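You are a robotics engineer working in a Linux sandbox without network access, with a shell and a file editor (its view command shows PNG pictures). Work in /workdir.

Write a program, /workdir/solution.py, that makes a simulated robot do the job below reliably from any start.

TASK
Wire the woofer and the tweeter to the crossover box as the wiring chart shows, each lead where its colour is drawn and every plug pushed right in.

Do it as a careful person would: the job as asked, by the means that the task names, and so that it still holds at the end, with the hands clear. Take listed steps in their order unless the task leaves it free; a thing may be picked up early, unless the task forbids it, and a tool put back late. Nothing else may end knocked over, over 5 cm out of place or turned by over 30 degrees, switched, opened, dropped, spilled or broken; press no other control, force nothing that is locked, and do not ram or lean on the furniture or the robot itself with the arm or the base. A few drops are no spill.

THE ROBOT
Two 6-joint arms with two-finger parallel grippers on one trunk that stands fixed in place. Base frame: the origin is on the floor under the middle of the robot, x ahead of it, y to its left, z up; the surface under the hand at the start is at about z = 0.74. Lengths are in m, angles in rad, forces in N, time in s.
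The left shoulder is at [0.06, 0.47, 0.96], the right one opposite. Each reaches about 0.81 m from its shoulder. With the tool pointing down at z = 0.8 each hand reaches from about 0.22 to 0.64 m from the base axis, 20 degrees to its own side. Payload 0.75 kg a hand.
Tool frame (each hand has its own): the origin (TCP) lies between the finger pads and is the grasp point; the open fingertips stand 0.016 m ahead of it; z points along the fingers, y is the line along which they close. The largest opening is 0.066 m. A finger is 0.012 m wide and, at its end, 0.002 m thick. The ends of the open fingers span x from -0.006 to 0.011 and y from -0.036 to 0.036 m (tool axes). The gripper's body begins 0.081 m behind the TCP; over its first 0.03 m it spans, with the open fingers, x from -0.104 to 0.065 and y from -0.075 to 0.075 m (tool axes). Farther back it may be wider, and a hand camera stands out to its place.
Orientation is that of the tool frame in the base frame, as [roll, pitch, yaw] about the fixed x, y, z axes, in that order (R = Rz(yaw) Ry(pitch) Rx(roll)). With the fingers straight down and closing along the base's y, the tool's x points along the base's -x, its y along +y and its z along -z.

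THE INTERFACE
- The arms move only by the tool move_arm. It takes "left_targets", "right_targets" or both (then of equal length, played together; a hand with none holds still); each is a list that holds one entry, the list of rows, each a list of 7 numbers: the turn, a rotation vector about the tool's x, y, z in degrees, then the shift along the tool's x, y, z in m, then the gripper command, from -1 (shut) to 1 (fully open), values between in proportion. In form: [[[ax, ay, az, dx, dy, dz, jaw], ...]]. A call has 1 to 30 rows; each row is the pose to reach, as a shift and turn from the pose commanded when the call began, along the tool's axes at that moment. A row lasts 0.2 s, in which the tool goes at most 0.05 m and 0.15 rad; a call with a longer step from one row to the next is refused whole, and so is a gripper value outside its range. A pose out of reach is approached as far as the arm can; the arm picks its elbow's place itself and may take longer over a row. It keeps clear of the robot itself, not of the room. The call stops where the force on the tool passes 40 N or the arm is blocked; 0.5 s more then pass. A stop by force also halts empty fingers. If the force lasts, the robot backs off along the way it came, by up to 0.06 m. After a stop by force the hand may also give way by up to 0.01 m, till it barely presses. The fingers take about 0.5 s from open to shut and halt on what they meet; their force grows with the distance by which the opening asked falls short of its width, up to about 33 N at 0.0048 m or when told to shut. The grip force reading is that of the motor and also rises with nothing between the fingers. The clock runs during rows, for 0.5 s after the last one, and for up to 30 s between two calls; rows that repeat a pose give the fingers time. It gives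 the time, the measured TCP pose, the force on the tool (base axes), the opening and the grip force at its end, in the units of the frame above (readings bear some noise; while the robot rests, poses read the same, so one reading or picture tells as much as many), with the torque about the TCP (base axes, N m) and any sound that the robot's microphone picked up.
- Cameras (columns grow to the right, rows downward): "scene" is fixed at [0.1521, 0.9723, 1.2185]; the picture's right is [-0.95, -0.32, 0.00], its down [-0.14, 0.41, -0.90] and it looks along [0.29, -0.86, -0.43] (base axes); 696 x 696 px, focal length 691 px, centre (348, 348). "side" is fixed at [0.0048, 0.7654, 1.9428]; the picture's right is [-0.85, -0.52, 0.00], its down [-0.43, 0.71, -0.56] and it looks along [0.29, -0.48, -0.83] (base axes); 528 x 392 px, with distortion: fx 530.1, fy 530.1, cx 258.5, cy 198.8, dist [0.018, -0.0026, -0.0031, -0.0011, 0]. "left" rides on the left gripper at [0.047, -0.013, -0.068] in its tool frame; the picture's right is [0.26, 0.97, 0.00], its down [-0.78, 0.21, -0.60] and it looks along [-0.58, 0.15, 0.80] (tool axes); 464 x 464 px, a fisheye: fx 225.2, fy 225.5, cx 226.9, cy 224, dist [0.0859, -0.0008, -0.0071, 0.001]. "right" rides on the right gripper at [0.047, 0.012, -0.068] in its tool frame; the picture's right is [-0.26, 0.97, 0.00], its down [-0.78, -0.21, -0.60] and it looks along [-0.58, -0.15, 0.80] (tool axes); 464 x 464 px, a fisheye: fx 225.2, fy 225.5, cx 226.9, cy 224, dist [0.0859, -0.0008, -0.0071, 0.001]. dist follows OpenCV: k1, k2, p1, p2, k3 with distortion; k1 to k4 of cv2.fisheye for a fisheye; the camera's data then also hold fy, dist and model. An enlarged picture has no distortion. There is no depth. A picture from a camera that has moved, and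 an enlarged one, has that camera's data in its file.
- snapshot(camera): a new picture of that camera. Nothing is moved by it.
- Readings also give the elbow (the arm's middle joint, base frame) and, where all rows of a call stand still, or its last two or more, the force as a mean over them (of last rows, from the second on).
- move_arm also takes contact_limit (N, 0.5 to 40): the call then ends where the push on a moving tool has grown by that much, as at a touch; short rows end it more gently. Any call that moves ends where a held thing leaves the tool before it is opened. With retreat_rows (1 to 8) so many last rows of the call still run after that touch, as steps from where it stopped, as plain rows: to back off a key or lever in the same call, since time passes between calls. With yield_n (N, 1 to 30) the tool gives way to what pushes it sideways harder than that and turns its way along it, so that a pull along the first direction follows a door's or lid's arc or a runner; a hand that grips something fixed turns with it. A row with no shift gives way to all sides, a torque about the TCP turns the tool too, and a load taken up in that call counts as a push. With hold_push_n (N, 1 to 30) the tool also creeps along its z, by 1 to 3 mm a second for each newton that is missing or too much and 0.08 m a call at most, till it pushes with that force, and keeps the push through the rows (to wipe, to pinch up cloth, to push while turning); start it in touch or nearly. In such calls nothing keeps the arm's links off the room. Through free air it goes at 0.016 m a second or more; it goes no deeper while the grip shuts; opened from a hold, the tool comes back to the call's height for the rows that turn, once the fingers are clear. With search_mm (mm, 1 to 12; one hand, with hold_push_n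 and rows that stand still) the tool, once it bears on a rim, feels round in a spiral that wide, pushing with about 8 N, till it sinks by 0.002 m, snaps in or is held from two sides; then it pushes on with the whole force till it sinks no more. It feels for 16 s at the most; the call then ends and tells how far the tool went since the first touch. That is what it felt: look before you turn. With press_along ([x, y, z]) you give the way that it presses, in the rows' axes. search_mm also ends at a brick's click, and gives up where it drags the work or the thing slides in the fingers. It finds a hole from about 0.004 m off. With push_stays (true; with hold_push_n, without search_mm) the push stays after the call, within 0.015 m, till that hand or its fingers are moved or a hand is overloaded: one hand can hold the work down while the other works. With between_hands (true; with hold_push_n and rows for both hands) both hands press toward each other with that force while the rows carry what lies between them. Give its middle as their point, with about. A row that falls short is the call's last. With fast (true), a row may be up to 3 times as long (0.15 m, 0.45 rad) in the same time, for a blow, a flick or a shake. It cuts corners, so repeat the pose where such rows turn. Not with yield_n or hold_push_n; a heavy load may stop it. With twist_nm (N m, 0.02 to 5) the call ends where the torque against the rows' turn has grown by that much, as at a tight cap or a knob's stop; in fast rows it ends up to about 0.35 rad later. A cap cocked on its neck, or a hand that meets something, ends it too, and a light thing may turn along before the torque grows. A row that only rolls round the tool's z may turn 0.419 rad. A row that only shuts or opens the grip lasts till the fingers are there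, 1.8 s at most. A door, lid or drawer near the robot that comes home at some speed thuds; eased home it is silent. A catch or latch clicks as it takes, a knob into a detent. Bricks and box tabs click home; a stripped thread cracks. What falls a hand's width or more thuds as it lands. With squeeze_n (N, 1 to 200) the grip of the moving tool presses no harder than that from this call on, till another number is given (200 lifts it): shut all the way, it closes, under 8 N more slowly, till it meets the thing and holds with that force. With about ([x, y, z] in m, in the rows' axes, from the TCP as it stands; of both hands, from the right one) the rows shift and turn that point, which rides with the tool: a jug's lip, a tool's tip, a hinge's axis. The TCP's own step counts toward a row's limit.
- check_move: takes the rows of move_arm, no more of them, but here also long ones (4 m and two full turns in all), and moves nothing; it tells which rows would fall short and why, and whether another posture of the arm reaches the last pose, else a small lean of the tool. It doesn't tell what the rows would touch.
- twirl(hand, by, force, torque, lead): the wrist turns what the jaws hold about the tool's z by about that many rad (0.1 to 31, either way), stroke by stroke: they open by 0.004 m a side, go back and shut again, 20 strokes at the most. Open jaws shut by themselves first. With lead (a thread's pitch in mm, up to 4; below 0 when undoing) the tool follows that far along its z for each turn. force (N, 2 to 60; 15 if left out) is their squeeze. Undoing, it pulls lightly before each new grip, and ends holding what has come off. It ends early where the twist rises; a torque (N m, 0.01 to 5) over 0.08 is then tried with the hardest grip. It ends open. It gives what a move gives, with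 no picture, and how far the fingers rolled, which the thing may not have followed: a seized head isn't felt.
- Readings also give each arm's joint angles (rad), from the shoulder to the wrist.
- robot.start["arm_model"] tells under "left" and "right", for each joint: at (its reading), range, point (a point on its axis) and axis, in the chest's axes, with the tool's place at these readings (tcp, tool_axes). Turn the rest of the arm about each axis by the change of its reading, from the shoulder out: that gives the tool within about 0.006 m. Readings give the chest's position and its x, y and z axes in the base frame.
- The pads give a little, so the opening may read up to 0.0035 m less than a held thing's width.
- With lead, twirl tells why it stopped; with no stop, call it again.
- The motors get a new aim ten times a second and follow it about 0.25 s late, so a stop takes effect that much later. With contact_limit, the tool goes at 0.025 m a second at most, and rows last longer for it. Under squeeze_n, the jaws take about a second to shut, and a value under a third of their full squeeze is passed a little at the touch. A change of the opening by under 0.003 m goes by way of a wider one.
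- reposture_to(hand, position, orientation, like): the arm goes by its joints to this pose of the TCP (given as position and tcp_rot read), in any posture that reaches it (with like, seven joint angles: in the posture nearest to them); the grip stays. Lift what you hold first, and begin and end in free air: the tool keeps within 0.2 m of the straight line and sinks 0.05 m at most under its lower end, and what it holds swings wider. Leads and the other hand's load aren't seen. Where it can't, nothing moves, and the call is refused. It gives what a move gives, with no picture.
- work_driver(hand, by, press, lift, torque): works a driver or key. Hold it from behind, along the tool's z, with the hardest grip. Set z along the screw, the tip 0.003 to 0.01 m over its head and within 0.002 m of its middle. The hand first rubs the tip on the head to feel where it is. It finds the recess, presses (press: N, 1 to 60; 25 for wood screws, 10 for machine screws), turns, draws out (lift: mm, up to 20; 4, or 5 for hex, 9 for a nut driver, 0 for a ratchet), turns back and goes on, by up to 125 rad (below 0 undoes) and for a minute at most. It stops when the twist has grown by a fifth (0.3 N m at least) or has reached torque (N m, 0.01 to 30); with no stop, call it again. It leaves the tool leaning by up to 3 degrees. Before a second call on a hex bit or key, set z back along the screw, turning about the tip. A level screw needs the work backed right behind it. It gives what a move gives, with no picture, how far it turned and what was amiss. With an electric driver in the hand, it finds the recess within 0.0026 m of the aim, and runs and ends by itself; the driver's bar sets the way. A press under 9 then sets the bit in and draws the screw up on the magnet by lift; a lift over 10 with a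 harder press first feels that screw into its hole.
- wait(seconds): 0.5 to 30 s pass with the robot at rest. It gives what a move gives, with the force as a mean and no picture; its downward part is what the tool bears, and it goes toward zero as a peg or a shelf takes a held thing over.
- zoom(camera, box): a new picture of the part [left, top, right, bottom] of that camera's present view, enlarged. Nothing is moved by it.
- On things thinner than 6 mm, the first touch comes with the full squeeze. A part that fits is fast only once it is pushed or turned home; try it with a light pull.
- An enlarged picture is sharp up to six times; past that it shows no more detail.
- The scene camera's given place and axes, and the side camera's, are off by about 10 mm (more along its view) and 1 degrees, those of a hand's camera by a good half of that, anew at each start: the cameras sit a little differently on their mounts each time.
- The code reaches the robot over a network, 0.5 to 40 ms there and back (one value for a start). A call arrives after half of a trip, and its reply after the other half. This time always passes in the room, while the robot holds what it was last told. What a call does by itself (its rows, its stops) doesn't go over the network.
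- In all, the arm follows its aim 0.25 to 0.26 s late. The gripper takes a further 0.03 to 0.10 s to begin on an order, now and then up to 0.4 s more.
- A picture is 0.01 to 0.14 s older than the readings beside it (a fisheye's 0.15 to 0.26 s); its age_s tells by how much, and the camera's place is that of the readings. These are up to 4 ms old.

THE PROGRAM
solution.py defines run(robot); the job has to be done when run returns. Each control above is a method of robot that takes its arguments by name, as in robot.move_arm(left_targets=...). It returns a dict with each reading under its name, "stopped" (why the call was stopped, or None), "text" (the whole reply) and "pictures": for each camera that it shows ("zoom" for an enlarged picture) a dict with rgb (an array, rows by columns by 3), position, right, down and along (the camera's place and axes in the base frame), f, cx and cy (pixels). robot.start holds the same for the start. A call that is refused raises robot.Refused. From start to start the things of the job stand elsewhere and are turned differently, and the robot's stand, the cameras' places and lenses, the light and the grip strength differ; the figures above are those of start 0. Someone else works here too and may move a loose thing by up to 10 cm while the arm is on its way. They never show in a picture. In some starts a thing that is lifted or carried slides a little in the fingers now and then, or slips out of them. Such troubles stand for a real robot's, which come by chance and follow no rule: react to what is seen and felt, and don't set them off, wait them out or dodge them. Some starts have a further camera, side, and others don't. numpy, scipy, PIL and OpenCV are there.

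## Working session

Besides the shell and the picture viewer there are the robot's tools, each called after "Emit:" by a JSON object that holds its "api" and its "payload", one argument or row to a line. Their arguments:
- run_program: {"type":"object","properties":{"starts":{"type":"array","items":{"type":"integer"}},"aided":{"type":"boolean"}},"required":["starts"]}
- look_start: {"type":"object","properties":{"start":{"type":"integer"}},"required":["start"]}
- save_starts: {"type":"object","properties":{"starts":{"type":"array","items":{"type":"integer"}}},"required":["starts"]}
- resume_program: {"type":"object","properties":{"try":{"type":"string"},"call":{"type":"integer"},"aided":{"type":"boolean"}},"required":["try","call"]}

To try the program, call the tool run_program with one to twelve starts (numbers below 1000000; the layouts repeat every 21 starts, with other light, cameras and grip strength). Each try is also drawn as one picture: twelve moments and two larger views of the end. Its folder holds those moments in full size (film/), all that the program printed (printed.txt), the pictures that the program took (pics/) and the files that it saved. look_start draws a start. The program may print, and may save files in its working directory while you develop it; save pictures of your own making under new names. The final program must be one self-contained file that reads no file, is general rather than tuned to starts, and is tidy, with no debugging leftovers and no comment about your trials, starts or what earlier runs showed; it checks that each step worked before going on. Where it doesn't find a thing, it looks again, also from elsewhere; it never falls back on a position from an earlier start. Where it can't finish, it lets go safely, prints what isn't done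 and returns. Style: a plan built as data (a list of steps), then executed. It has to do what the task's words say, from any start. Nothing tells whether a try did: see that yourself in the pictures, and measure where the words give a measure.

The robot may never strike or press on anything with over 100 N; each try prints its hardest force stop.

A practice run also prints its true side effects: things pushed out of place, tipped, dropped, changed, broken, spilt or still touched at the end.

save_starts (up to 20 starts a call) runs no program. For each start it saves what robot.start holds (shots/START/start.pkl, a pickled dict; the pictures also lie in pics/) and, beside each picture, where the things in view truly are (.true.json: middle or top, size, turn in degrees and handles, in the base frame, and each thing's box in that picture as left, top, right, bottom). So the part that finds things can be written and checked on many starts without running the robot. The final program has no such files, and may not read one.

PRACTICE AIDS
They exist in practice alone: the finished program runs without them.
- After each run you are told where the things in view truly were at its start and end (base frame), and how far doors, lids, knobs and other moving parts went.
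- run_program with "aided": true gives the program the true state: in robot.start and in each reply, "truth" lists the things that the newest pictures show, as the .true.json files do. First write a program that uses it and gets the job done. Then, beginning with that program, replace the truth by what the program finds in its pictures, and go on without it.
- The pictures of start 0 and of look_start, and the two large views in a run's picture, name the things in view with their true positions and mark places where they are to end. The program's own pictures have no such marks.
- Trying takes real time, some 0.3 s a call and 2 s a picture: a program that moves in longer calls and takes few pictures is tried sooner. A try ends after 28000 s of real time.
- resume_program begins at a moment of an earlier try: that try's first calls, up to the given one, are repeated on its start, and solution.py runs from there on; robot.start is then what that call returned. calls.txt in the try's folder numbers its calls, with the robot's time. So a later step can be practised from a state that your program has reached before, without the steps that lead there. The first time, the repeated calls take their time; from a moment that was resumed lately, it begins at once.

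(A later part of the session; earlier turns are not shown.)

```bash
cd /workdir/dev; cat a_vision.py
```

```text
from collections import Counter, namedtuple
from functools import cache

import cv2
import numpy as np
from scipy.optimize import least_squares
from scipy.spatial.transform import Rotation

MM = 0.001
DEG = np.pi / 180
TABLE = 0.74


class Trouble(Exception):
    """A step did not work; the text says what was seen or felt."""


# ---------------------------------------------------------------- poses


def pose(shift=(0, 0, 0), turn=(0, 0, 0)):
    """A 4x4 pose from a shift and a rotation vector."""
    T = np.eye(4)
    T[:3, :3] = cv2.Rodrigues(np.array(turn, float))[0]
    T[:3, 3] = shift
    return T


def inv(T):
    return np.linalg.inv(T)


def apply(T, points):
    return np.asarray(points) @ T[:3, :3].T + T[:3, 3]


def turn_of(T):
    return Rotation.from_matrix(T[:3, :3]).as_rotvec()


def yaw_of(T):
    return np.arctan2(T[1, 0], T[0, 0])


def level(position, yaw):
    return pose(position, (0, 0, yaw))


def unit(v):
    return v / (np.linalg.norm(v, axis=-1, keepdims=True) + 1e-12)


def grid(*axes):
    return np.stack(np.meshgrid(*axes, indexing="ij"), -1).reshape(-1, len(axes))


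def span(reach, step):
    n = int(round(reach / step))
    return np.arange(-n, n + 1) * step


# ---------------------------------------------------------------- pictures


class View:
    """One picture, its lens, and the camera's pose in the room."""

    def __init__(self, picture, place):
        rgb = picture["rgb"].astype(np.float32)
        lit = rgb[rgb[..., 1] >= np.percentile(rgb[..., 1], 55)] + 1
        self.rgb = rgb / np.median(lit / lit[:, 1:2], 0)
        self.place, self.maps = place, {}
        self.focal = np.array([picture["f"], picture.get("fy", picture["f"])])
        self.centre = np.array([picture["cx"], picture["cy"]])
        self.fisheye = picture["dist"] if picture.get("model") == "fisheye" else None
        self.hidden = np.zeros(self.rgb.shape[:2], np.float32)
        if self.fisheye is not None:
            rows, columns = np.indices(self.hidden.shape)
            self.hidden[np.hypot(columns - self.centre[0], rows - self.centre[1]) > 1.19 * self.focal[0]] = 1

    def pixels(self, points):
        """Pixels of points given in the camera's frame."""
        if self.fisheye is None:
            return points[..., :2] / np.maximum(points[..., 2:], 1e-4) * self.focal + self.centre
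        radius = np.hypot(points[..., 0], points[..., 1]) + 1e-12
        angle = np.arctan2(radius, points[..., 2])
        bent = angle * np.polyval([*self.fisheye[::-1], 1], np.minimum(angle, 1.3) ** 2)
        return points[..., :2] * (bent / radius)[..., None] * self.focal + self.centre

    def project(self, points):
        return self.pixels(apply(inv(self.place), points))

    def ray(self, pixel):
        """The unit direction, in the room, in which a pixel looks."""
        flat = (np.asarray(pixel, float) - self.centre) / self.focal
        if self.fisheye is not None:
            bent = angle = np.linalg.norm(flat) + 1e-9
            for _ in range(8):
                angle = bent / np.polyval([*self.fisheye[::-1], 1], angle ** 2)
            flat = flat * np.tan(min(angle, 1.5)) / bent
        return self.place[:3, :3] @ unit(np.r_[flat, 1])

    def channel(self, weights):
        if weights not in self.maps:
            self.maps[weights] = cv2.GaussianBlur(self.rgb @ np.array(weights, np.float32), (0, 0), 0.9)
        return self.maps[weights]

    def tint(self, colour):
        if colour not in self.maps:
            self.maps[colour] = tint(self.rgb, colour)
        return self.maps[colour]


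def sample(image, pixels):
    """Image values at an array of pixels; NaN outside the picture."""
    flat = (pixels - 0.5).astype(np.float32).reshape(-1, 2)
    rows = np.resize(flat, (len(flat) // 1024 + 1, 1024, 2))
    values = cv2.remap(image, rows, None, cv2.INTER_LINEAR, borderValue=(np.nan,) * 4)
    return values.reshape(-1, *image.shape[2:])[:len(flat)].reshape(pixels.shape[:-1] + image.shape[2:])


def hull_mask(view, solids, margin=0):
    """The pixels covered by convex solids, each given by its corners in the room."""
    mask = np.zeros(view.rgb.shape[:2], np.uint8)
    for corners in solids:
        between = (corners[:, None] + corners[None]).reshape(-1, 3) / 2
        pixels = np.clip(view.project(between) - 0.5, -3000, 3000)
        cv2.fillConvexPoly(mask, cv2.convexHull(np.round(pixels).astype(np.int32)), 1)
    return cv2.dilate(mask, np.ones((2 * margin + 1,) * 2, np.uint8)).astype(np.float32)


def find_edges(image, pixels, normals, reach, contrast):
    """Along each normal, the place of the steepest rise within reach, and whether there is one."""
    steps = np.arange(-reach - 1, reach + 1.01, 0.5)
    profile = sample(image, pixels[:, None] + steps[None, :, None] * normals[:, None])
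    rise = np.nan_to_num(profile[:, 2:] - profile[:, :-2])
    favour = 1 - 0.4 * (steps[2:-2] / reach) ** 2
    best = np.argmax(rise[:, 1:-1] * favour, axis=1) + 1
    before, peak, after = (rise[np.arange(len(rise)), best + k] for k in (-1, 0, 1))
    nudge = np.clip(0.5 * (before - after) / np.minimum(before - 2 * peak + after, -1e-6), -1, 1)
    found = (peak > contrast) & (peak >= 0.97 * np.maximum(before, after))
    return pixels + (steps[best + 1] + 0.5 * nudge)[:, None] * normals, found


class Fit:
    """A model's pose, refined until its outline lies on the picture's edges.

    outline(T) yields (points, pixel normals, image) for the model at pose T; the image rises
    across the edge along the normals. The pose is start @ pose(x), with spread as the prior on x.
    """

    def __init__(self, view, outline, start, spread, reaches, first=None, contrast=3.0):
        spread = np.array(spread, float)
        x = np.zeros(6) if first is None else np.array(first, float)
        to_camera = inv(view.place) @ start
        for reach in reaches:
            T = start @ pose(x[:3], x[3:])
            parts = []
            for points, normals, image in outline(T):
                pixels = view.project(apply(T, points))
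                seen = sample(view.hidden, pixels) < 0.5
                edges, found = find_edges(image, pixels, normals, reach, contrast)
                parts.append((points, normals, edges, seen, found & seen))
            points, normals, edges, seen, found = (np.concatenate(p) for p in zip(*parts))

            def misses(x):
                return np.sum((view.pixels(apply(to_camera @ pose(x[:3], x[3:]), points)) - edges) * normals, 1)

            for _ in range(4):
                miss = misses(x)
                slope = np.stack([(misses(x + step) - miss) / 1e-6 for step in np.eye(6) * 1e-6], 1)
                weight = found / (1 + (miss / (0.3 * reach)) ** 2) ** 2 / max(0.3 * reach, 0.8) ** 2
                knowledge = slope.T @ (slope * weight[:, None]) + np.diag(spread ** -2)
                x = x - np.linalg.solve(knowledge, slope.T @ (weight * miss) + x / spread ** 2)
        self.pose = start @ pose(x[:3], x[3:])
        self.change = x
        self.points, self.seen = points, seen
        self.good = found & (np.abs(misses(x)) < 0.45 * reaches[-1])
        self.share = self.good.sum() / max(seen.sum(), 1)
        self.covariance = np.linalg.inv(knowledge)


def flat_normals(view, T, points, tangents, outward):
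    """Pixel normals of model edges, pointing the way that outward does."""
    at = view.project(apply(T, points))
    along = view.project(apply(T, points + 1e-4 * tangents)) - at
    normals = unit(np.c_[along[:, 1], -along[:, 0]])
    away = view.project(apply(T, points + 1e-4 * outward)) - at
    return normals * np.sign(np.sum(normals * away, 1))[:, None]


# ---------------------------------------------------------------- the fingers

# One finger in the tool frame, y counted outward from its pad: three straight edges of its
# outline with the side on which they are free, and two convex solids that cover it.
FINGER_EDGES = MM * np.array([[[8.64, 0, 16.04], [-1.1, 0, 16.04]],
                              [[-1.1, 0, 16.04], [-17.37, 4.38, -30.7]],
                              [[13.15, 11.24, -5.7], [8.64, 2.15, 16.04]]])
FINGER_FREE = np.array([[0, -1, 0], [0, -1, 0], [0, 1, 1]])
FINGER_SOLIDS = [MM * np.array([[8.64, 0, 16], [-1.1, 0, 16], [8.64, 2.2, 16], [-1.1, 2.2, 16], [-25.5, 6.6, -54],
                                [-25.5, 24, -54], [19.5, 4.8, -36], [19.5, 23, -36]]),
                 MM * np.array([[x, y, z] for x, z in ((19, -33), (26, -38), (29, -45), (29, -53), (24, -64), (14, -80),
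                                                       (-22, -80), (-25, -52))
                                for y in (0.1 * (16 - z), 23.5)])]


def both_fingers(points, opening):
    right = points + [0, opening / 2, 0]
    return [right, right * [1, -1, 1]]


def finger_solids(tool, opening):
    return [apply(tool, s) for solid in FINGER_SOLIDS for s in both_fingers(solid, opening)]


def calibrate_mount(picture, nominal, opening):
    """The camera's true pose in the tool frame, from where the fingers show; None if they don't."""
    view = View(picture, np.eye(4))
    image = view.channel((0.34, 0.33, 0.33))
    ends = np.concatenate(both_fingers(FINGER_EDGES, opening))
    share = np.linspace(0.12, 0.88, 14)[None, :, None]
    on_tool = (ends[:, :1] * (1 - share) + ends[:, 1:] * share).reshape(-1, 3)
    points = apply(inv(nominal), on_tool)
    tangents = np.repeat(unit(ends[:, 1] - ends[:, 0]), 14, 0) @ nominal[:3, :3]
    outward = np.repeat(np.r_[FINGER_FREE, FINGER_FREE * [1, -1, 1]], 14, 0) @ nominal[:3, :3]

    def outline(T):
        return [(points, flat_normals(view, T, points, tangents, outward), image)]

    shifts = grid(span(12 * MM, MM), span(12 * MM, MM), span(21 * MM, 1.5 * MM))
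    pixels = view.pixels(points[None] + shifts[:, None])
    step = outline(np.eye(4))[0][1] * view.focal[0] / 110
    score = np.nansum(np.clip(sample(image, pixels + step) - sample(image, pixels - step), -50, 50), 1)
    fit = Fit(view, outline, np.eye(4), [6 * MM] * 3 + [0.5 * DEG] * 3, (6, 3, 2, 1.5),
              first=np.r_[shifts[np.argmax(score)], 0, 0, 0])
    return nominal @ inv(fit.pose) if fit.share > 0.7 else None


# ---------------------------------------------------------------- a pair of sockets

# The pair's frame lies on the panel midway between its sockets: x into the box, y left, z up.
SOCKET_HEIGHT = 0.039
SOCKET_SIDE = 26 * MM
DISC = 11 * MM


def pair_marks():
    """Points and outward normals on the two discs and on the + and - printed under them."""
    points, outward = [], []
    for side in (1, -1):
        for angle in np.linspace(0, 2 * np.pi, 48, endpoint=False):
            outward.append(np.array([0, np.cos(angle), np.sin(angle)]))
            points.append([0, side * SOCKET_SIDE, 0] + DISC * outward[-1])
        middle = np.array([0, side * SOCKET_SIDE, -24 * MM])
        y, z = np.eye(3)[1:]
        for along, across in ((y, z), (z, y))[:2 if side > 0 else 1]:
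            for s in (1, -1):
                for t in (-4.8, -3, 3, 4.8):
                    points.append(middle + MM * (t * along + 1.3 * s * across))
                    outward.append(s * across)
                for t in (-0.3, 0.3):
                    points.append(middle + MM * (6 * s * along + t * across))
                    outward.append(s * along)
    return np.array(points), np.array(outward)


MARKS, MARKS_OUT = pair_marks()
ON_RED_DISC = np.arange(len(MARKS)) < 48


def pair_scores(view, poses, gap=1.3 * MM):
    """How well each pose lays the pair's marks on dark-to-light edges, from 0 to 1."""
    in_camera = inv(view.place) @ poses

    def at(points):
        return view.pixels(points @ in_camera[:, :3, :3].transpose(0, 2, 1) + in_camera[:, None, :3, 3])

    rgb = cv2.GaussianBlur(view.rgb, (0, 0), 0.7) + 8
    inner, outer = sample(rgb, at(MARKS - gap * MARKS_OUT)), sample(rgb, at(MARKS + gap * MARKS_OUT))
    edge = np.clip(np.log(outer[..., 1] / inner[..., 1]) / 0.45, -1, 1)
    red = np.log(inner[..., 0] / inner[..., 1] * outer[..., 1] / outer[..., 0]) > 0.35
    edge = np.where(red == ON_RED_DISC, edge, np.minimum(edge, 0))
    seen = sample(view.hidden, at(MARKS)) < 0.5
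    return np.nansum(edge * seen, 1) / np.maximum(seen.sum(1), 0.4 * len(MARKS))


def fit_pair(view, guess, spread, first=None):
    image = view.channel((0, 1, 0))
    tangents = np.cross(MARKS_OUT, [1, 0, 0])
    scale = view.focal[0] / np.linalg.norm(guess[:3, 3] - view.place[:3, 3])

    def outline(T):
        return [(MARKS, flat_normals(view, T, MARKS, tangents, MARKS_OUT), image)]

    reaches = [max(r * MM * scale, 1.5) for r in (2.5, 1.5, 0.8, 0.4, 0.3)]
    return Fit(view, outline, guess, spread, reaches, first)


def find_pairs(view):
    """Every pair of sockets that the picture shows, as fits."""
    rgb = cv2.GaussianBlur(view.rgb, (0, 0), 0.7) + 8
    red = (rgb[..., 0] > 1.9 * rgb[..., 1]) & (rgb[..., 0] > 1.7 * rgb[..., 2]) & (view.hidden < 0.5)
    eye, fits = view.place[:3, 3], []
    for contour in cv2.findContours(red.astype(np.uint8), cv2.RETR_EXTERNAL, cv2.CHAIN_APPROX_NONE)[0]:
        if cv2.contourArea(contour) < 25:
            continue
        middle, sizes, _ = cv2.minAreaRect(contour)
        ray = view.ray(np.add(middle, 0.5))
        width = np.linalg.norm(view.ray(np.add(middle, [0.5 + max(sizes) / 2, 0.5])) - ray) * 2
        if min(sizes) < 0.3 * max(sizes) or ray[0] < 0.2:
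            continue
        poses = []
        for distance in 2 * DISC / width * np.exp(span(0.3, 0.04)):
            spot = eye + distance * ray
            if abs(spot[2] - TABLE - SOCKET_HEIGHT) < 0.02 + 0.1 * distance:
                poses += [level(spot, yaw) @ pose(turn=(roll, 0, 0)) @ pose((0, -SOCKET_SIDE, 0))
                          for yaw in span(30 * DEG, 7.5 * DEG) for roll in span(6 * DEG, 2 * DEG)]
        if not poses:
            continue
        scores = pair_scores(view, np.array(poses))
        if scores.max() > 0.4:
            fit = fit_pair(view, poses[np.argmax(scores)], [0.03] * 3 + [6 * DEG, 6 * DEG, 15 * DEG])
            if fit.good.sum() > 0.55 * len(MARKS):
                fits.append(fit)
    return fits


# ---------------------------------------------------------------- a plug

# The plug's frame lies in the middle of its barrel: x along the pin, z up.
PIN = 18 * MM
FRONT = 15 * MM
TIP = np.array([FRONT + PIN, 0, 0])
HALF_WIDTH = 6 * MM
GOLD = (-0.5, -0.5, 1)
# Channel weights in which each colour is darker than the table.
COLOURS = {"red": (-1, 0.5, 0.5), "black": (0.34, 0.33, 0.33), "yellow": GOLD, "blue": (0.8, 0.2, -1)}


def ring(x, radius, squareness=2.0):
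    angle = np.linspace(0, 2 * np.pi, 24, endpoint=False)
    c, s = np.cos(angle), np.sin(angle)
    r = radius / (np.abs(c) ** squareness + np.abs(s) ** squareness) ** (1 / squareness)
    return MM * np.c_[np.full(24, x), r * c, r * s]


PLUG_SOLIDS = [np.r_[ring(15, 5.3, 4), ring(14.3, 6, 4), ring(-14.3, 6, 4), ring(-15, 5.3, 4)],
               np.r_[ring(-15, 3.8), ring(-25, 2.7)],
               np.r_[ring(15, 1.7), ring(31.5, 1.7), ring(33, 1.0)]]
CABLE_END = np.r_[ring(-21, 2.2), ring(-27, 3.5)]


def plug_outline(view, colour, pin=True):
    """The outline function of a plug: the rim of the union of its barrel, sleeve and pin."""
    images = [view.channel(COLOURS[colour])] * 2 + [view.channel(GOLD)] * pin

    def outline(T):
        corners = [view.project(apply(T, solid)).astype(np.float32) for solid in [*PLUG_SOLIDS, CABLE_END]]
        rims = [cv2.convexHull(c, returnPoints=False)[:, 0] for c in corners]
        parts = []
        for k, (solid, image) in enumerate(zip(PLUG_SOLIDS, images)):
            loop = np.r_[rims[k], rims[k][0]]
            way = np.r_[0, np.cumsum(np.linalg.norm(np.diff(corners[k][loop], axis=0), axis=1))]
            marks = np.linspace(0, way[-1], (90, 36, 44)[k], endpoint=False) + 1e-3
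            side = np.searchsorted(way, marks) - 1
            share = ((marks - way[side]) / np.diff(way)[side])[:, None]
            points = solid[loop[side]] * (1 - share) + solid[loop[side + 1]] * share
            along = corners[k][loop[side + 1]] - corners[k][loop[side]]
            normals = unit(np.c_[along[:, 1], -along[:, 0]])
            pixels = view.project(apply(T, points))
            free = np.array([all(cv2.pointPolygonTest(corners[j][rims[j]], tuple(p), True) < -1.5
                                 for j in range(len(corners)) if j != k) for p in pixels])
            parts.append((points[free], normals[free], image))
        return parts

    return outline


def fit_plug(view, colour, guess, spread, first=None, pin=True):
    scale = view.focal[0] / np.linalg.norm(guess[:3, 3] - view.place[:3, 3])
    reaches = [max(r * MM * scale, 1.5) for r in (2, 1.3, 0.8, 0.6, 0.5)]
    return Fit(view, plug_outline(view, colour, pin), guess, spread, reaches, first, contrast=1.5)


def track_plug(view, colour, guess, shifts, turns, spread, pin=True):
    """A fit of a plug that lies near the guess, begun at the best of so many shifts and turns in its own frame."""
    scale = view.focal[0] / np.linalg.norm(guess[:3, 3] - view.place[:3, 3])
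    outline, best = plug_outline(view, colour, pin), (-np.inf, None)
    for turn in turns:
        T, score = guess @ pose(turn=turn), 0
        for points, normals, image in outline(T):
            pixels = view.project(apply(T, points)[None] + (shifts @ guess[:3, :3].T)[:, None])
            step = normals * max(0.7 * MM * scale, 1.0)
            rise = np.nan_to_num(sample(image, pixels + step) - sample(image, pixels - step))
            score += np.sum(np.tanh(rise / 15) * (sample(view.hidden, pixels) < 0.5), 1)
        if score.max() > best[0]:
            best = score.max(), np.r_[shifts[np.argmax(score)], turn]
    return fit_plug(view, colour, guess, spread, best[1], pin)


def tint(rgb, colour):
    """How much each pixel looks like a colour, from 0 to 1. For black only differences count: 1 is much darker."""
    r, g, b = np.moveaxis(np.nan_to_num(rgb, nan=200) + 8, -1, 0)
    if colour == "black":
        top = np.maximum(np.maximum(r, g), b)
        coloured = np.clip(4 - 6 * np.minimum(np.minimum(r, g), b) / top, 0, 1)
        return ((1 - coloured) * np.log(260 / top) / 0.5).astype(np.float32)
    if colour == "red":
        value = np.minimum(0.74 - np.maximum(g, b) / r, b / g - 0.65)
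    elif colour == "yellow":
        value = np.minimum(0.8 - b / g, g / r - 0.66)
    else:
        value = 0.78 - r / b
    return np.clip(0.5 + 5 * value, 0, 1).astype(np.float32)


def best_plug_pose(view, colour, poses, shifts):
    """The score, up to about 1, and the pose at which a plug's outline best parts its colour from the rest."""
    scale = view.focal[0] / np.linalg.norm(poses[0][:3, 3] - view.place[:3, 3])
    body, gold = view.tint(colour), view.tint("yellow")
    outline, best = plug_outline(view, colour), (-1, None)
    fan = np.c_[grid(np.arange(0, 12, 3), span(6, 1.5)), np.zeros(36)].reshape(4, 9, 3) * MM
    for T in poses:
        score = 0
        for (points, normals, _), image, gap in zip(outline(T), (body, body, gold), (2.0, 1.8, 1.5)):
            pixels = view.project(apply(T, points)[None] + shifts[:, None])
            step = normals * max(gap * MM * scale, 1.0)
            drop = np.clip(np.nan_to_num(sample(image, pixels - step) - sample(image, pixels + step)), -1, 1)
            score += np.sum(drop * (sample(view.hidden, pixels) < 0.5), 1) / 130
        T = pose(shifts[np.argmax(score)]) @ T
        behind, ahead = (np.nan_to_num(sample(body, view.project(apply(T, fan + [x, 0, 0])))).max(1).mean()
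                         for x in (-41 * MM, 41 * MM))
        score = score.max() + 0.15 * np.clip(behind - ahead, -1, 1)
        if score > best[0]:
            best = score, T
    return best


def find_bars(image, step):
    """The (index, direction) of the barrel-sized bars that stand out in a map of the table."""
    for operation, size in ((cv2.MORPH_OPEN, 3), (cv2.MORPH_CLOSE, 5), (cv2.MORPH_OPEN, 7)):
        image = cv2.morphologyEx(image, operation, cv2.getStructuringElement(cv2.MORPH_ELLIPSE, (size, size)))
    cells = grid(span(21 * MM, step), span(21 * MM, step))
    yaws, responses = np.arange(0, 180, 15) * DEG, []
    for yaw in yaws:
        along, across = (cells @ level((0, 0, 0), yaw)[:2, :2]).T
        bars = [(np.abs(along) < 14 * MM) & (np.abs(across - side) < half)
                for side, half in ((0, 5 * MM), (14 * MM, 2.5 * MM), (-14 * MM, 2.5 * MM))]
        core, left, right = (cv2.filter2D(image, -1, (bar / bar.sum()).reshape(2 * [int(len(cells) ** 0.5)])) for bar in bars)
        responses.append(core - np.maximum(left, right))
    best = np.max(responses, 0)
    best, bars = best * (best >= cv2.dilate(best, np.ones((9, 9), np.uint8))), []
    while best.max() > 0.3 and len(bars) < 8:
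        row, column = np.unravel_index(np.argmax(best), best.shape)
        bars.append(((row, column), yaws[np.argmax([r[row, column] for r in responses])]))
        cv2.circle(best, (int(column), int(row)), int(16 * MM / step), 0, -1)
    return bars


def find_plugs(view, colours, on_bench):
    """The plugs that lie where on_bench(points) allows, as (colour, score, fit)."""
    step, height, eye = 1.5 * MM, TABLE + HALF_WIDTH, view.place[:3, 3]
    reach = span(1.5 * (eye[2] - height), step)
    spots = np.c_[grid(reach, reach) + eye[:2], np.full(len(reach) ** 2, height)].reshape(len(reach), -1, 3)
    pixels = view.project(spots)
    usable = (sample(view.hidden, pixels) < 0.5) & on_bench(spots.reshape(-1, 3)).reshape(len(reach), -1)
    if not usable.any():
        return []
    crop = np.ix_(*(np.flatnonzero(usable.any(axis)) for axis in (1, 0)))
    spots, from_above, found = spots[crop], sample(view.rgb, pixels[crop]), []
    shifts = grid(span(7.5 * MM, 1.5 * MM), span(7.5 * MM, 1.5 * MM), [0])
    for colour in colours:
        for cell, direction in find_bars(tint(from_above, colour) * usable[crop], step):
            yaws = direction + np.r_[span(22.5, 7.5), 180 + span(22.5, 7.5)] * DEG
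            score, guess = best_plug_pose(view, colour, [level(spots[cell], yaw) for yaw in yaws], shifts)
            if score > 0.45:
                spread = [5 * MM, 5 * MM, 1.5 * MM, 3 * DEG, 2 * DEG, 10 * DEG]
                found.append((colour, score, fit_plug(view, colour, guess, spread)))
    return found


# ---------------------------------------------------------------- the chart


def read_chart(view, crossover):
    """The colour drawn at each socket from left to right, or None.

    A level line across the chart just under its sockets meets eight strokes, two of each colour.
    """
    across, up = span(0.24, MM)[::-1], np.arange(0.03, 0.35, MM)
    spots = apply(crossover, np.insert(grid(up, across)[:, ::-1], 0, 0.25, axis=1))
    pixels = view.project(spots).reshape(len(up), len(across), 2)
    rgb, clear = sample(view.rgb, pixels), sample(view.hidden, pixels) < 0.5
    tints = {colour: tint(rgb, colour) for colour in COLOURS}
    tints["black"] = 0.85 * cv2.morphologyEx(tints["black"], cv2.MORPH_TOPHAT, np.ones((15, 15), np.uint8))
    strokes = {colour: (image > 0.5) & clear for colour, image in tints.items()}
    chromatic = np.any([mask for colour, mask in strokes.items() if colour != "black"], 0)
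    strokes["black"] &= cv2.dilate(chromatic.astype(np.uint8), np.ones((5, 7), np.uint8)) == 0
    votes = Counter()
    for row in range(len(up)):
        met = []
        for colour, mask in strokes.items():
            ends = np.flatnonzero(np.diff(np.r_[0, mask[row], 0])).reshape(-1, 2)
            met += [(first, colour) for first, last in ends if 2 <= last - first <= 12]
        order = tuple(colour for _, colour in sorted(met))
        if sorted(order) == sorted(2 * list(COLOURS)):
            votes[order] += 1
    ranked = votes.most_common(2) + [(None, 0)] * 2
    return ranked[0][0] if ranked[0][1] >= max(4, 3 * ranked[1][1]) else None
```

```bash
cd /workdir/dev; cat b_arm.py c_bench.py
```

```text
# ---------------------------------------------------------------- an arm

JOINTS = [0, 1, 3, 4, 5, 6]
FRICTION = np.array([2.5, 16, 6.5, 2, 3, 2]) * 1e-3
FULL_OPENING = 66 * MM
WRIST = 0.2
HAND_DOWN = np.diag([-1.0, 1, -1, 1])


def hand_pose(position, yaw=0.0, pitch=0.0, lean=0.0):
    """The fingers down, then pitched ahead, leant about the heading, and turned to it."""
    return level(position, yaw) @ pose(turn=(lean, 0, 0)) @ pose(turn=(0, -pitch, 0)) @ HAND_DOWN


def shifted(T, by):
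    return pose(by) @ T


def between(start, goal, pace, turn_pace):
    """Even steps from start (left out) to goal."""
    shift, turn = goal[:3, 3] - start[:3, 3], turn_of(inv(start) @ goal)
    count = max(1, int(np.ceil(max(np.linalg.norm(shift) / pace, np.linalg.norm(turn) / turn_pace))))
    return [shifted(start @ pose(turn=turn * k / count), shift * k / count) for k in range(1, count + 1)]


class Arm:
    """An arm with its camera. Poses are the tool's true ones, as far as the joints' offsets are known."""

    def __init__(self, robot, side):
        self.robot, self.side = robot, side
        self.outward = 1 if side == "left" else -1
        model, chest = robot.start["arm_model"][side], np.array(robot.start["chest position"])
        self.zero = np.array(model["at"])[JOINTS]
        self.limits = np.array(model["range"])[JOINTS]
        self.points = np.array(model["point"])[JOINTS] + chest
        self.axes = unit(np.array(model["axis"])[JOINTS])
        self.tool_zero = pose(model["tcp"] + chest, Rotation.from_matrix(np.transpose(model["tool_axes"])).as_rotvec())
        turn = Rotation.from_euler("xyz", [-36.6, 0, 90 - 14.8 * self.outward], degrees=True)
        self.mount = pose(MM * np.array([47.4, -12.5 * self.outward, -67.5]), turn.as_rotvec())
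        self.lens = View(robot.start["pictures"][side], np.eye(4))
        self.offsets = np.zeros(6)
        self.sag = np.zeros(6)
        self.friction = FRICTION.copy()
        self.heading = np.zeros(6)
        self.jaw = 1.0
        self.take(robot.start)
        self.command = self.read_pose

    def forward(self, angles):
        """The tool's pose at these joint angles, and its Jacobian."""
        T, axes, points = np.eye(4), [], []
        for axis, point, angle in zip(self.axes, self.points, angles - self.zero):
            axes.append(T[:3, :3] @ axis)
            points.append(apply(T, point))
            link = pose(turn=axis * angle)
            link[:3, 3] = point - link[:3, :3] @ point
            T = T @ link
        T = T @ self.tool_zero
        return T, np.r_[np.cross(axes, T[:3, 3] - points).T, np.transpose(axes)]

    def inverse(self, goal, angles):
        """The joint angles for a pose, sought from the given ones."""
        for _ in range(30):
            T, slope = self.forward(angles)
            miss = np.r_[goal[:3, 3] - T[:3, 3], turn_of(goal @ inv(T))]
            if np.abs(miss).max() < 1e-5:
                break
            step = np.linalg.solve(slope.T @ slope + 1e-5 * np.eye(6), slope.T @ miss)
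            angles = angles + step / max(1, np.abs(step).max() / 0.4)
        return angles

    def take(self, reply):
        self.reply = reply
        turn = Rotation.from_euler("xyz", reply[self.side + "_tcp_rot"])
        self.read_pose = pose(reply[self.side + "_position"], turn.as_rotvec())
        self.read = self.inverse(self.read_pose, np.array(reply[self.side + "_joint angles"])[JOINTS])
        self.opening = reply[self.side + "_grip_width"]

    @property
    def tool(self):
        return self.forward(self.read + self.offsets)[0]

    @property
    def force(self):
        return np.array(self.reply.get(self.side + "_mean force", self.reply[self.side + "_wrist_force"]))

    def send(self, commands, rest=0):
        """Plays commanded poses, then rests for so many rows."""
        path = [self.command]
        for command in commands:
            path += between(path[-1], command, 0.045, 0.135)
        path = path[1:] + path[-1:] * rest
        for first in range(0, len(path), 30):
            steps = [inv(self.command) @ T for T in path[first:first + 30]]
            rows = [[*(turn_of(T) / DEG).tolist(), *T[:3, 3].tolist(), self.jaw] for T in steps]
            self.take(self.robot.move_arm(**{self.side + "_targets": [rows]}))
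            self.command = self.command @ steps[-1]
            note("send", side=self.side, command=self.command, read=self.read, reply=self.reply, n=len(rows))  #DEV
            if self.reply["stopped"]:
                self.command, self.heading = self.read_pose, np.zeros(6)
                raise Trouble(f"the {self.side} arm {self.reply['stopped']}")

    def orders(self, goals, pace):
        """The commands that lead through the goals, each joint led by as much as friction holds it back."""
        angles, at, commands = self.read + self.offsets, self.tool, []
        for goal in goals:
            for T in between(at, goal, pace, max(3 * pace, 0.03)):
                before, angles = angles, self.inverse(T, angles)
                self.heading = np.where(np.abs(angles - before) > 4e-4, np.sign(angles - before), self.heading)
                commands.append(self.forward(angles - self.offsets + self.sag + self.heading * self.friction)[0])
            at = goal
        return commands

    def go(self, *goals, opening=None, pace=0.03, rest=2, gain=1.0):
        """Moves along straight lines through the goals, and learns that share of how far the joints lag."""
        if opening is not None:
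            self.jaw = float(2 * opening / FULL_OPENING - 1)
        heading, read = self.heading, self.read
        self.send(self.orders(goals, pace), rest)
        lag = self.inverse(self.command, self.read) - self.read
        short = (lag - self.sag) * self.heading - self.friction
        if np.abs(self.read - read).max() < 0.03:
            learnt = self.friction + (heading * self.heading < 0) * short * [0.1, 0.4, 0.2, 0.1, 0.1, 0.1]
            self.friction = np.clip(learnt, FRICTION / 2, FRICTION * 1.6)
        self.sag = self.sag + gain * (lag - self.heading * self.friction - self.sag)
        note("go", side=self.side, goal=goals[-1], tool=self.tool, heading=self.heading, lag=lag, friction=self.friction, want=self.inverse(goals[-1], self.read + self.offsets) - self.offsets, read=self.read, sag=self.sag)  #DEV

    def relax(self, sag):
        """Stops pressing: the arm stays where it is, with the sag that it had in free air."""
        self.sag, self.heading = sag, np.zeros(6)
        self.send([self.forward(self.read + sag)[0]], 1)

    def posture(self, goal):
        """The joint angles for a pose, with the elbow up and the wrist bent down."""
        way = apply(goal, (0, 0, -WRIST)) - self.points[1]
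        waist = -np.arctan2(way[1], way[0])
        roll = (waist + np.arctan2(-goal[0, 1], goal[1, 1]) + np.pi) % (2 * np.pi) - np.pi
        return self.inverse(goal, np.array([waist, 0.3, 1.5, 0, 1.1, roll]))

    def strain(self, goal):
        """0 for a pose that the arm takes with ease, over 1 for one that it should not try."""
        stretch = (np.linalg.norm(apply(goal, (0, 0, -WRIST)) - self.points[1]) - 0.55) / 0.045
        if stretch > 1:
            return stretch ** 2
        angles = self.posture(goal)
        room = np.minimum(angles - self.limits[:, 0], self.limits[:, 1] - angles).min()
        return max(0, stretch, (0.5 - angles[4]) / 0.35, (0.3 - room) / 0.2) ** 2

    def travel(self, goal, height, opening=None, rest=2):
        """Goes up to that height, across, and down to the goal, turning the way that the joints can."""
        start = self.tool
        first, last = (shifted(T, (0, 0, max(0, height - T[2, 3]))) for T in (start, goal))
        goals = [first]
        for share in (0.25, 0.5, 0.75):
            T = self.forward((self.read + self.offsets) * (1 - share) + self.posture(last) * share)[0]
            T[:3, 3] = first[:3, 3] * (1 - share) + last[:3, 3] * share
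            goals += [T] * bool(np.linalg.norm(turn_of(inv(start) @ goal)) > 0.6)
        self.go(*goals, last, goal, opening=opening, rest=rest)

    def grip(self, opening):
        self.jaw = float(2 * opening / FULL_OPENING - 1)
        self.send([self.command], 2)

    def look(self, at=None, size=0.0):
        """A new view from the hand's camera, enlarged to size about a point if one is given."""
        place = self.tool @ self.mount
        if at is None:
            picture = self.robot.snapshot(camera=self.side)["pictures"][self.side]
        else:
            half = np.clip(self.lens.focal[0] * size / 2 / np.linalg.norm(at - place[:3, 3]), 40, 150)
            middle = np.clip(self.lens.pixels(apply(inv(place), at)), half, len(self.lens.rgb) - half)
            box = np.r_[middle - half, middle + half].round().astype(int).tolist()
            picture = self.robot.zoom(camera=self.side, box=box)["pictures"]["zoom"]
        view = View(picture, place)
        view.hidden += hull_mask(view, finger_solids(self.tool, self.opening), 1)
        note("look", side=self.side, view=view, tool=self.tool, read=self.read, opening=self.opening, mount=self.mount, offsets=self.offsets)  #DEV
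        return view


# ---------------------------------------------------------------- the boxes


def upright(T):
    """The pose of a pair of sockets, set level and at its known height."""
    return level([*T[:2, 3], TABLE + SOCKET_HEIGHT], yaw_of(T))


class Sighting:
    """A pair of sockets as one arm saw it."""

    def __init__(self, arm, fit):
        self.arm, self.read, self.from_tool = arm, arm.read, inv(arm.tool) @ fit.pose
        self.distance = np.linalg.norm(self.from_tool[:3, 3])
        floor = np.diag(np.r_[[0.5 * MM] * 3, [0.15 * DEG] * 3] ** 2)
        self.weight = np.linalg.cholesky(np.linalg.inv(fit.covariance + floor)).T

    @property
    def pose(self):
        return self.arm.forward(self.read + self.arm.offsets)[0] @ self.from_tool


def group_sightings(sightings):
    """The sightings in groups of one pair each, from left to right. The nearest ones found the groups."""
    groups = []
    for sighting in sorted(sightings, key=lambda s: s.distance):
        gaps = [abs(group[0].pose[1, 3] - sighting.pose[1, 3]) for group in groups]
        if min(gaps, default=1) < 0.06:
            groups[np.argmin(gaps)].append(sighting)
        elif min(gaps, default=1) > 0.08 and sighting.distance < 0.33 and len(groups) < 4:
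            groups.append([sighting])
    return sorted(groups, key=lambda group: -group[0].pose[1, 3])


def calibrate(arms, sightings):
    """Sets the joints' offsets so that all sightings agree; gives the pairs from left to right."""
    groups = group_sightings(sightings)
    weights = np.array([s.weight for group in groups for s in group])

    def unpack(x):
        for arm, offsets in zip(arms, x[:12].reshape(2, 6)):
            arm.offsets = offsets
        return [level([px, py, TABLE + SOCKET_HEIGHT], yaw) for px, py, yaw in x[12:].reshape(-1, 3)]

    def misses(x):
        gaps = np.array([inv(pair) @ s.pose for pair, group in zip(unpack(x), groups) for s in group])
        gaps = np.c_[gaps[:, :3, 3], Rotation.from_matrix(gaps[:, :3, :3]).as_rotvec()]
        return np.r_[np.einsum("nij,nj->ni", weights, gaps).ravel(), x[:12] / 0.03]

    first = [arm.offsets for arm in arms] + [[*g[0].pose[:2, 3], yaw_of(g[0].pose)] for g in groups]
    return unpack(least_squares(misses, np.concatenate(first), x_scale=0.01, loss="soft_l1", f_scale=2, ftol=1e-3).x)


# ---------------------------------------------------------------- holds and leads

GRIP_BACK = 2 * MM
CABLE_LENGTH = 0.33
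SEATED = pose((-FRONT, 0, 0))
HAND_BODY = MM * np.array([[x, side * y, -81] for x, y in ((-104, 25), (-20, 75), (20, 75), (65, 25)) for side in (1, -1)])

# How a plug is taken and put in: by which arm, its pose in the tool frame, and its roll in the socket.
Hold = namedtuple("Hold", "cost arm plug lean")


def plug_in_hand(pitch):
    """A plug's pose in the frame of a tool that takes it from the table at this pitch."""
    pad = np.array([3.4 * MM, 0, 16 * MM - (5.6 * MM - 5.2 * MM * np.sin(pitch)) / np.cos(pitch)])
    return pose(pad) @ inv(hand_pose((-GRIP_BACK, 0, 0), pitch=pitch))


def lying(T):
    """The pose of a plug, set flat on the table."""
    return level([*T[:2, 3], TABLE + HALF_WIDTH], yaw_of(T))


def apart(first, second):
    return np.linalg.norm(first[:3, 3] - second[:3, 3])


def hand_points(tool, opening):
    """Points all over the fingers and the body of a hand."""
    fingers = finger_solids(tool, opening)
    between_corners = [(share * solid[:, None] + (1 - share) * solid[None]).reshape(-1, 3)
                       for solid in fingers[:2] for share in (0.15, 0.3, 0.45)]
    return np.concatenate([*between_corners, *fingers[2:], apply(tool, HAND_BODY)])


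def lead_line(first, second):
    """Where a lead with its plugs at these poses will lie, seen from above."""
    t = np.linspace(0, 1, 60)[:, None]
    weights = np.c_[(1 - t) ** 3, 3 * t * (1 - t) ** 2, 3 * t ** 2 * (1 - t), t ** 3]
    for bulge in np.arange(0.035, 0.3, 0.005):
        knots = [apply(T, (-back, 0, 0)) for T, back in ((first, 0.025), (first, bulge), (second, bulge), (second, 0.025))]
        cable = weights @ knots
        if np.linalg.norm(np.diff(cable, axis=0), axis=1).sum() > CABLE_LENGTH - 0.01:
            break
    plugs = [apply(T, np.outer(span(25 * MM, 5 * MM), (1, 0, 0))) for T in (first, second)]
    return np.concatenate([cable, *plugs])[:, :2]


def wiring_order(chart, lies, goals):
    """The sockets in the order in which the leads get least in the way of the plugs still to be taken."""
    ends = {colour: [index for index in range(8) if chart[index] == colour] for colour in COLOURS}

    @cache
    def hindrance(index, colour, placed):
        line = lead_line(*(goals[end] if end in placed else lies[end] for end in ends[colour]))
        nearest = np.linalg.norm(line - lies[index][:2, 3], axis=1).min()
        return np.exp(-(nearest / 0.035) ** 2) if placed else 0.5 * np.exp(-(nearest / 0.015) ** 2)

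    @cache
    def best(done):
        choices = []
        for rank, index in enumerate(sorted(set(range(8)) - done)):
            cost = 0.02 * rank + sum(hindrance(index, colour, done & frozenset(ends[colour]))
                                     for colour in COLOURS if colour != chart[index])
            for twin in set(ends[chart[index]]) - done - {index}:
                cost += 3 * max(0, apart(goals[index], lies[twin]) - 0.22)
            later, order = best(done | {index})
            choices.append((cost + later, [index] + order))
        return min(choices, default=(0, []))

    return best(frozenset())[1]
```

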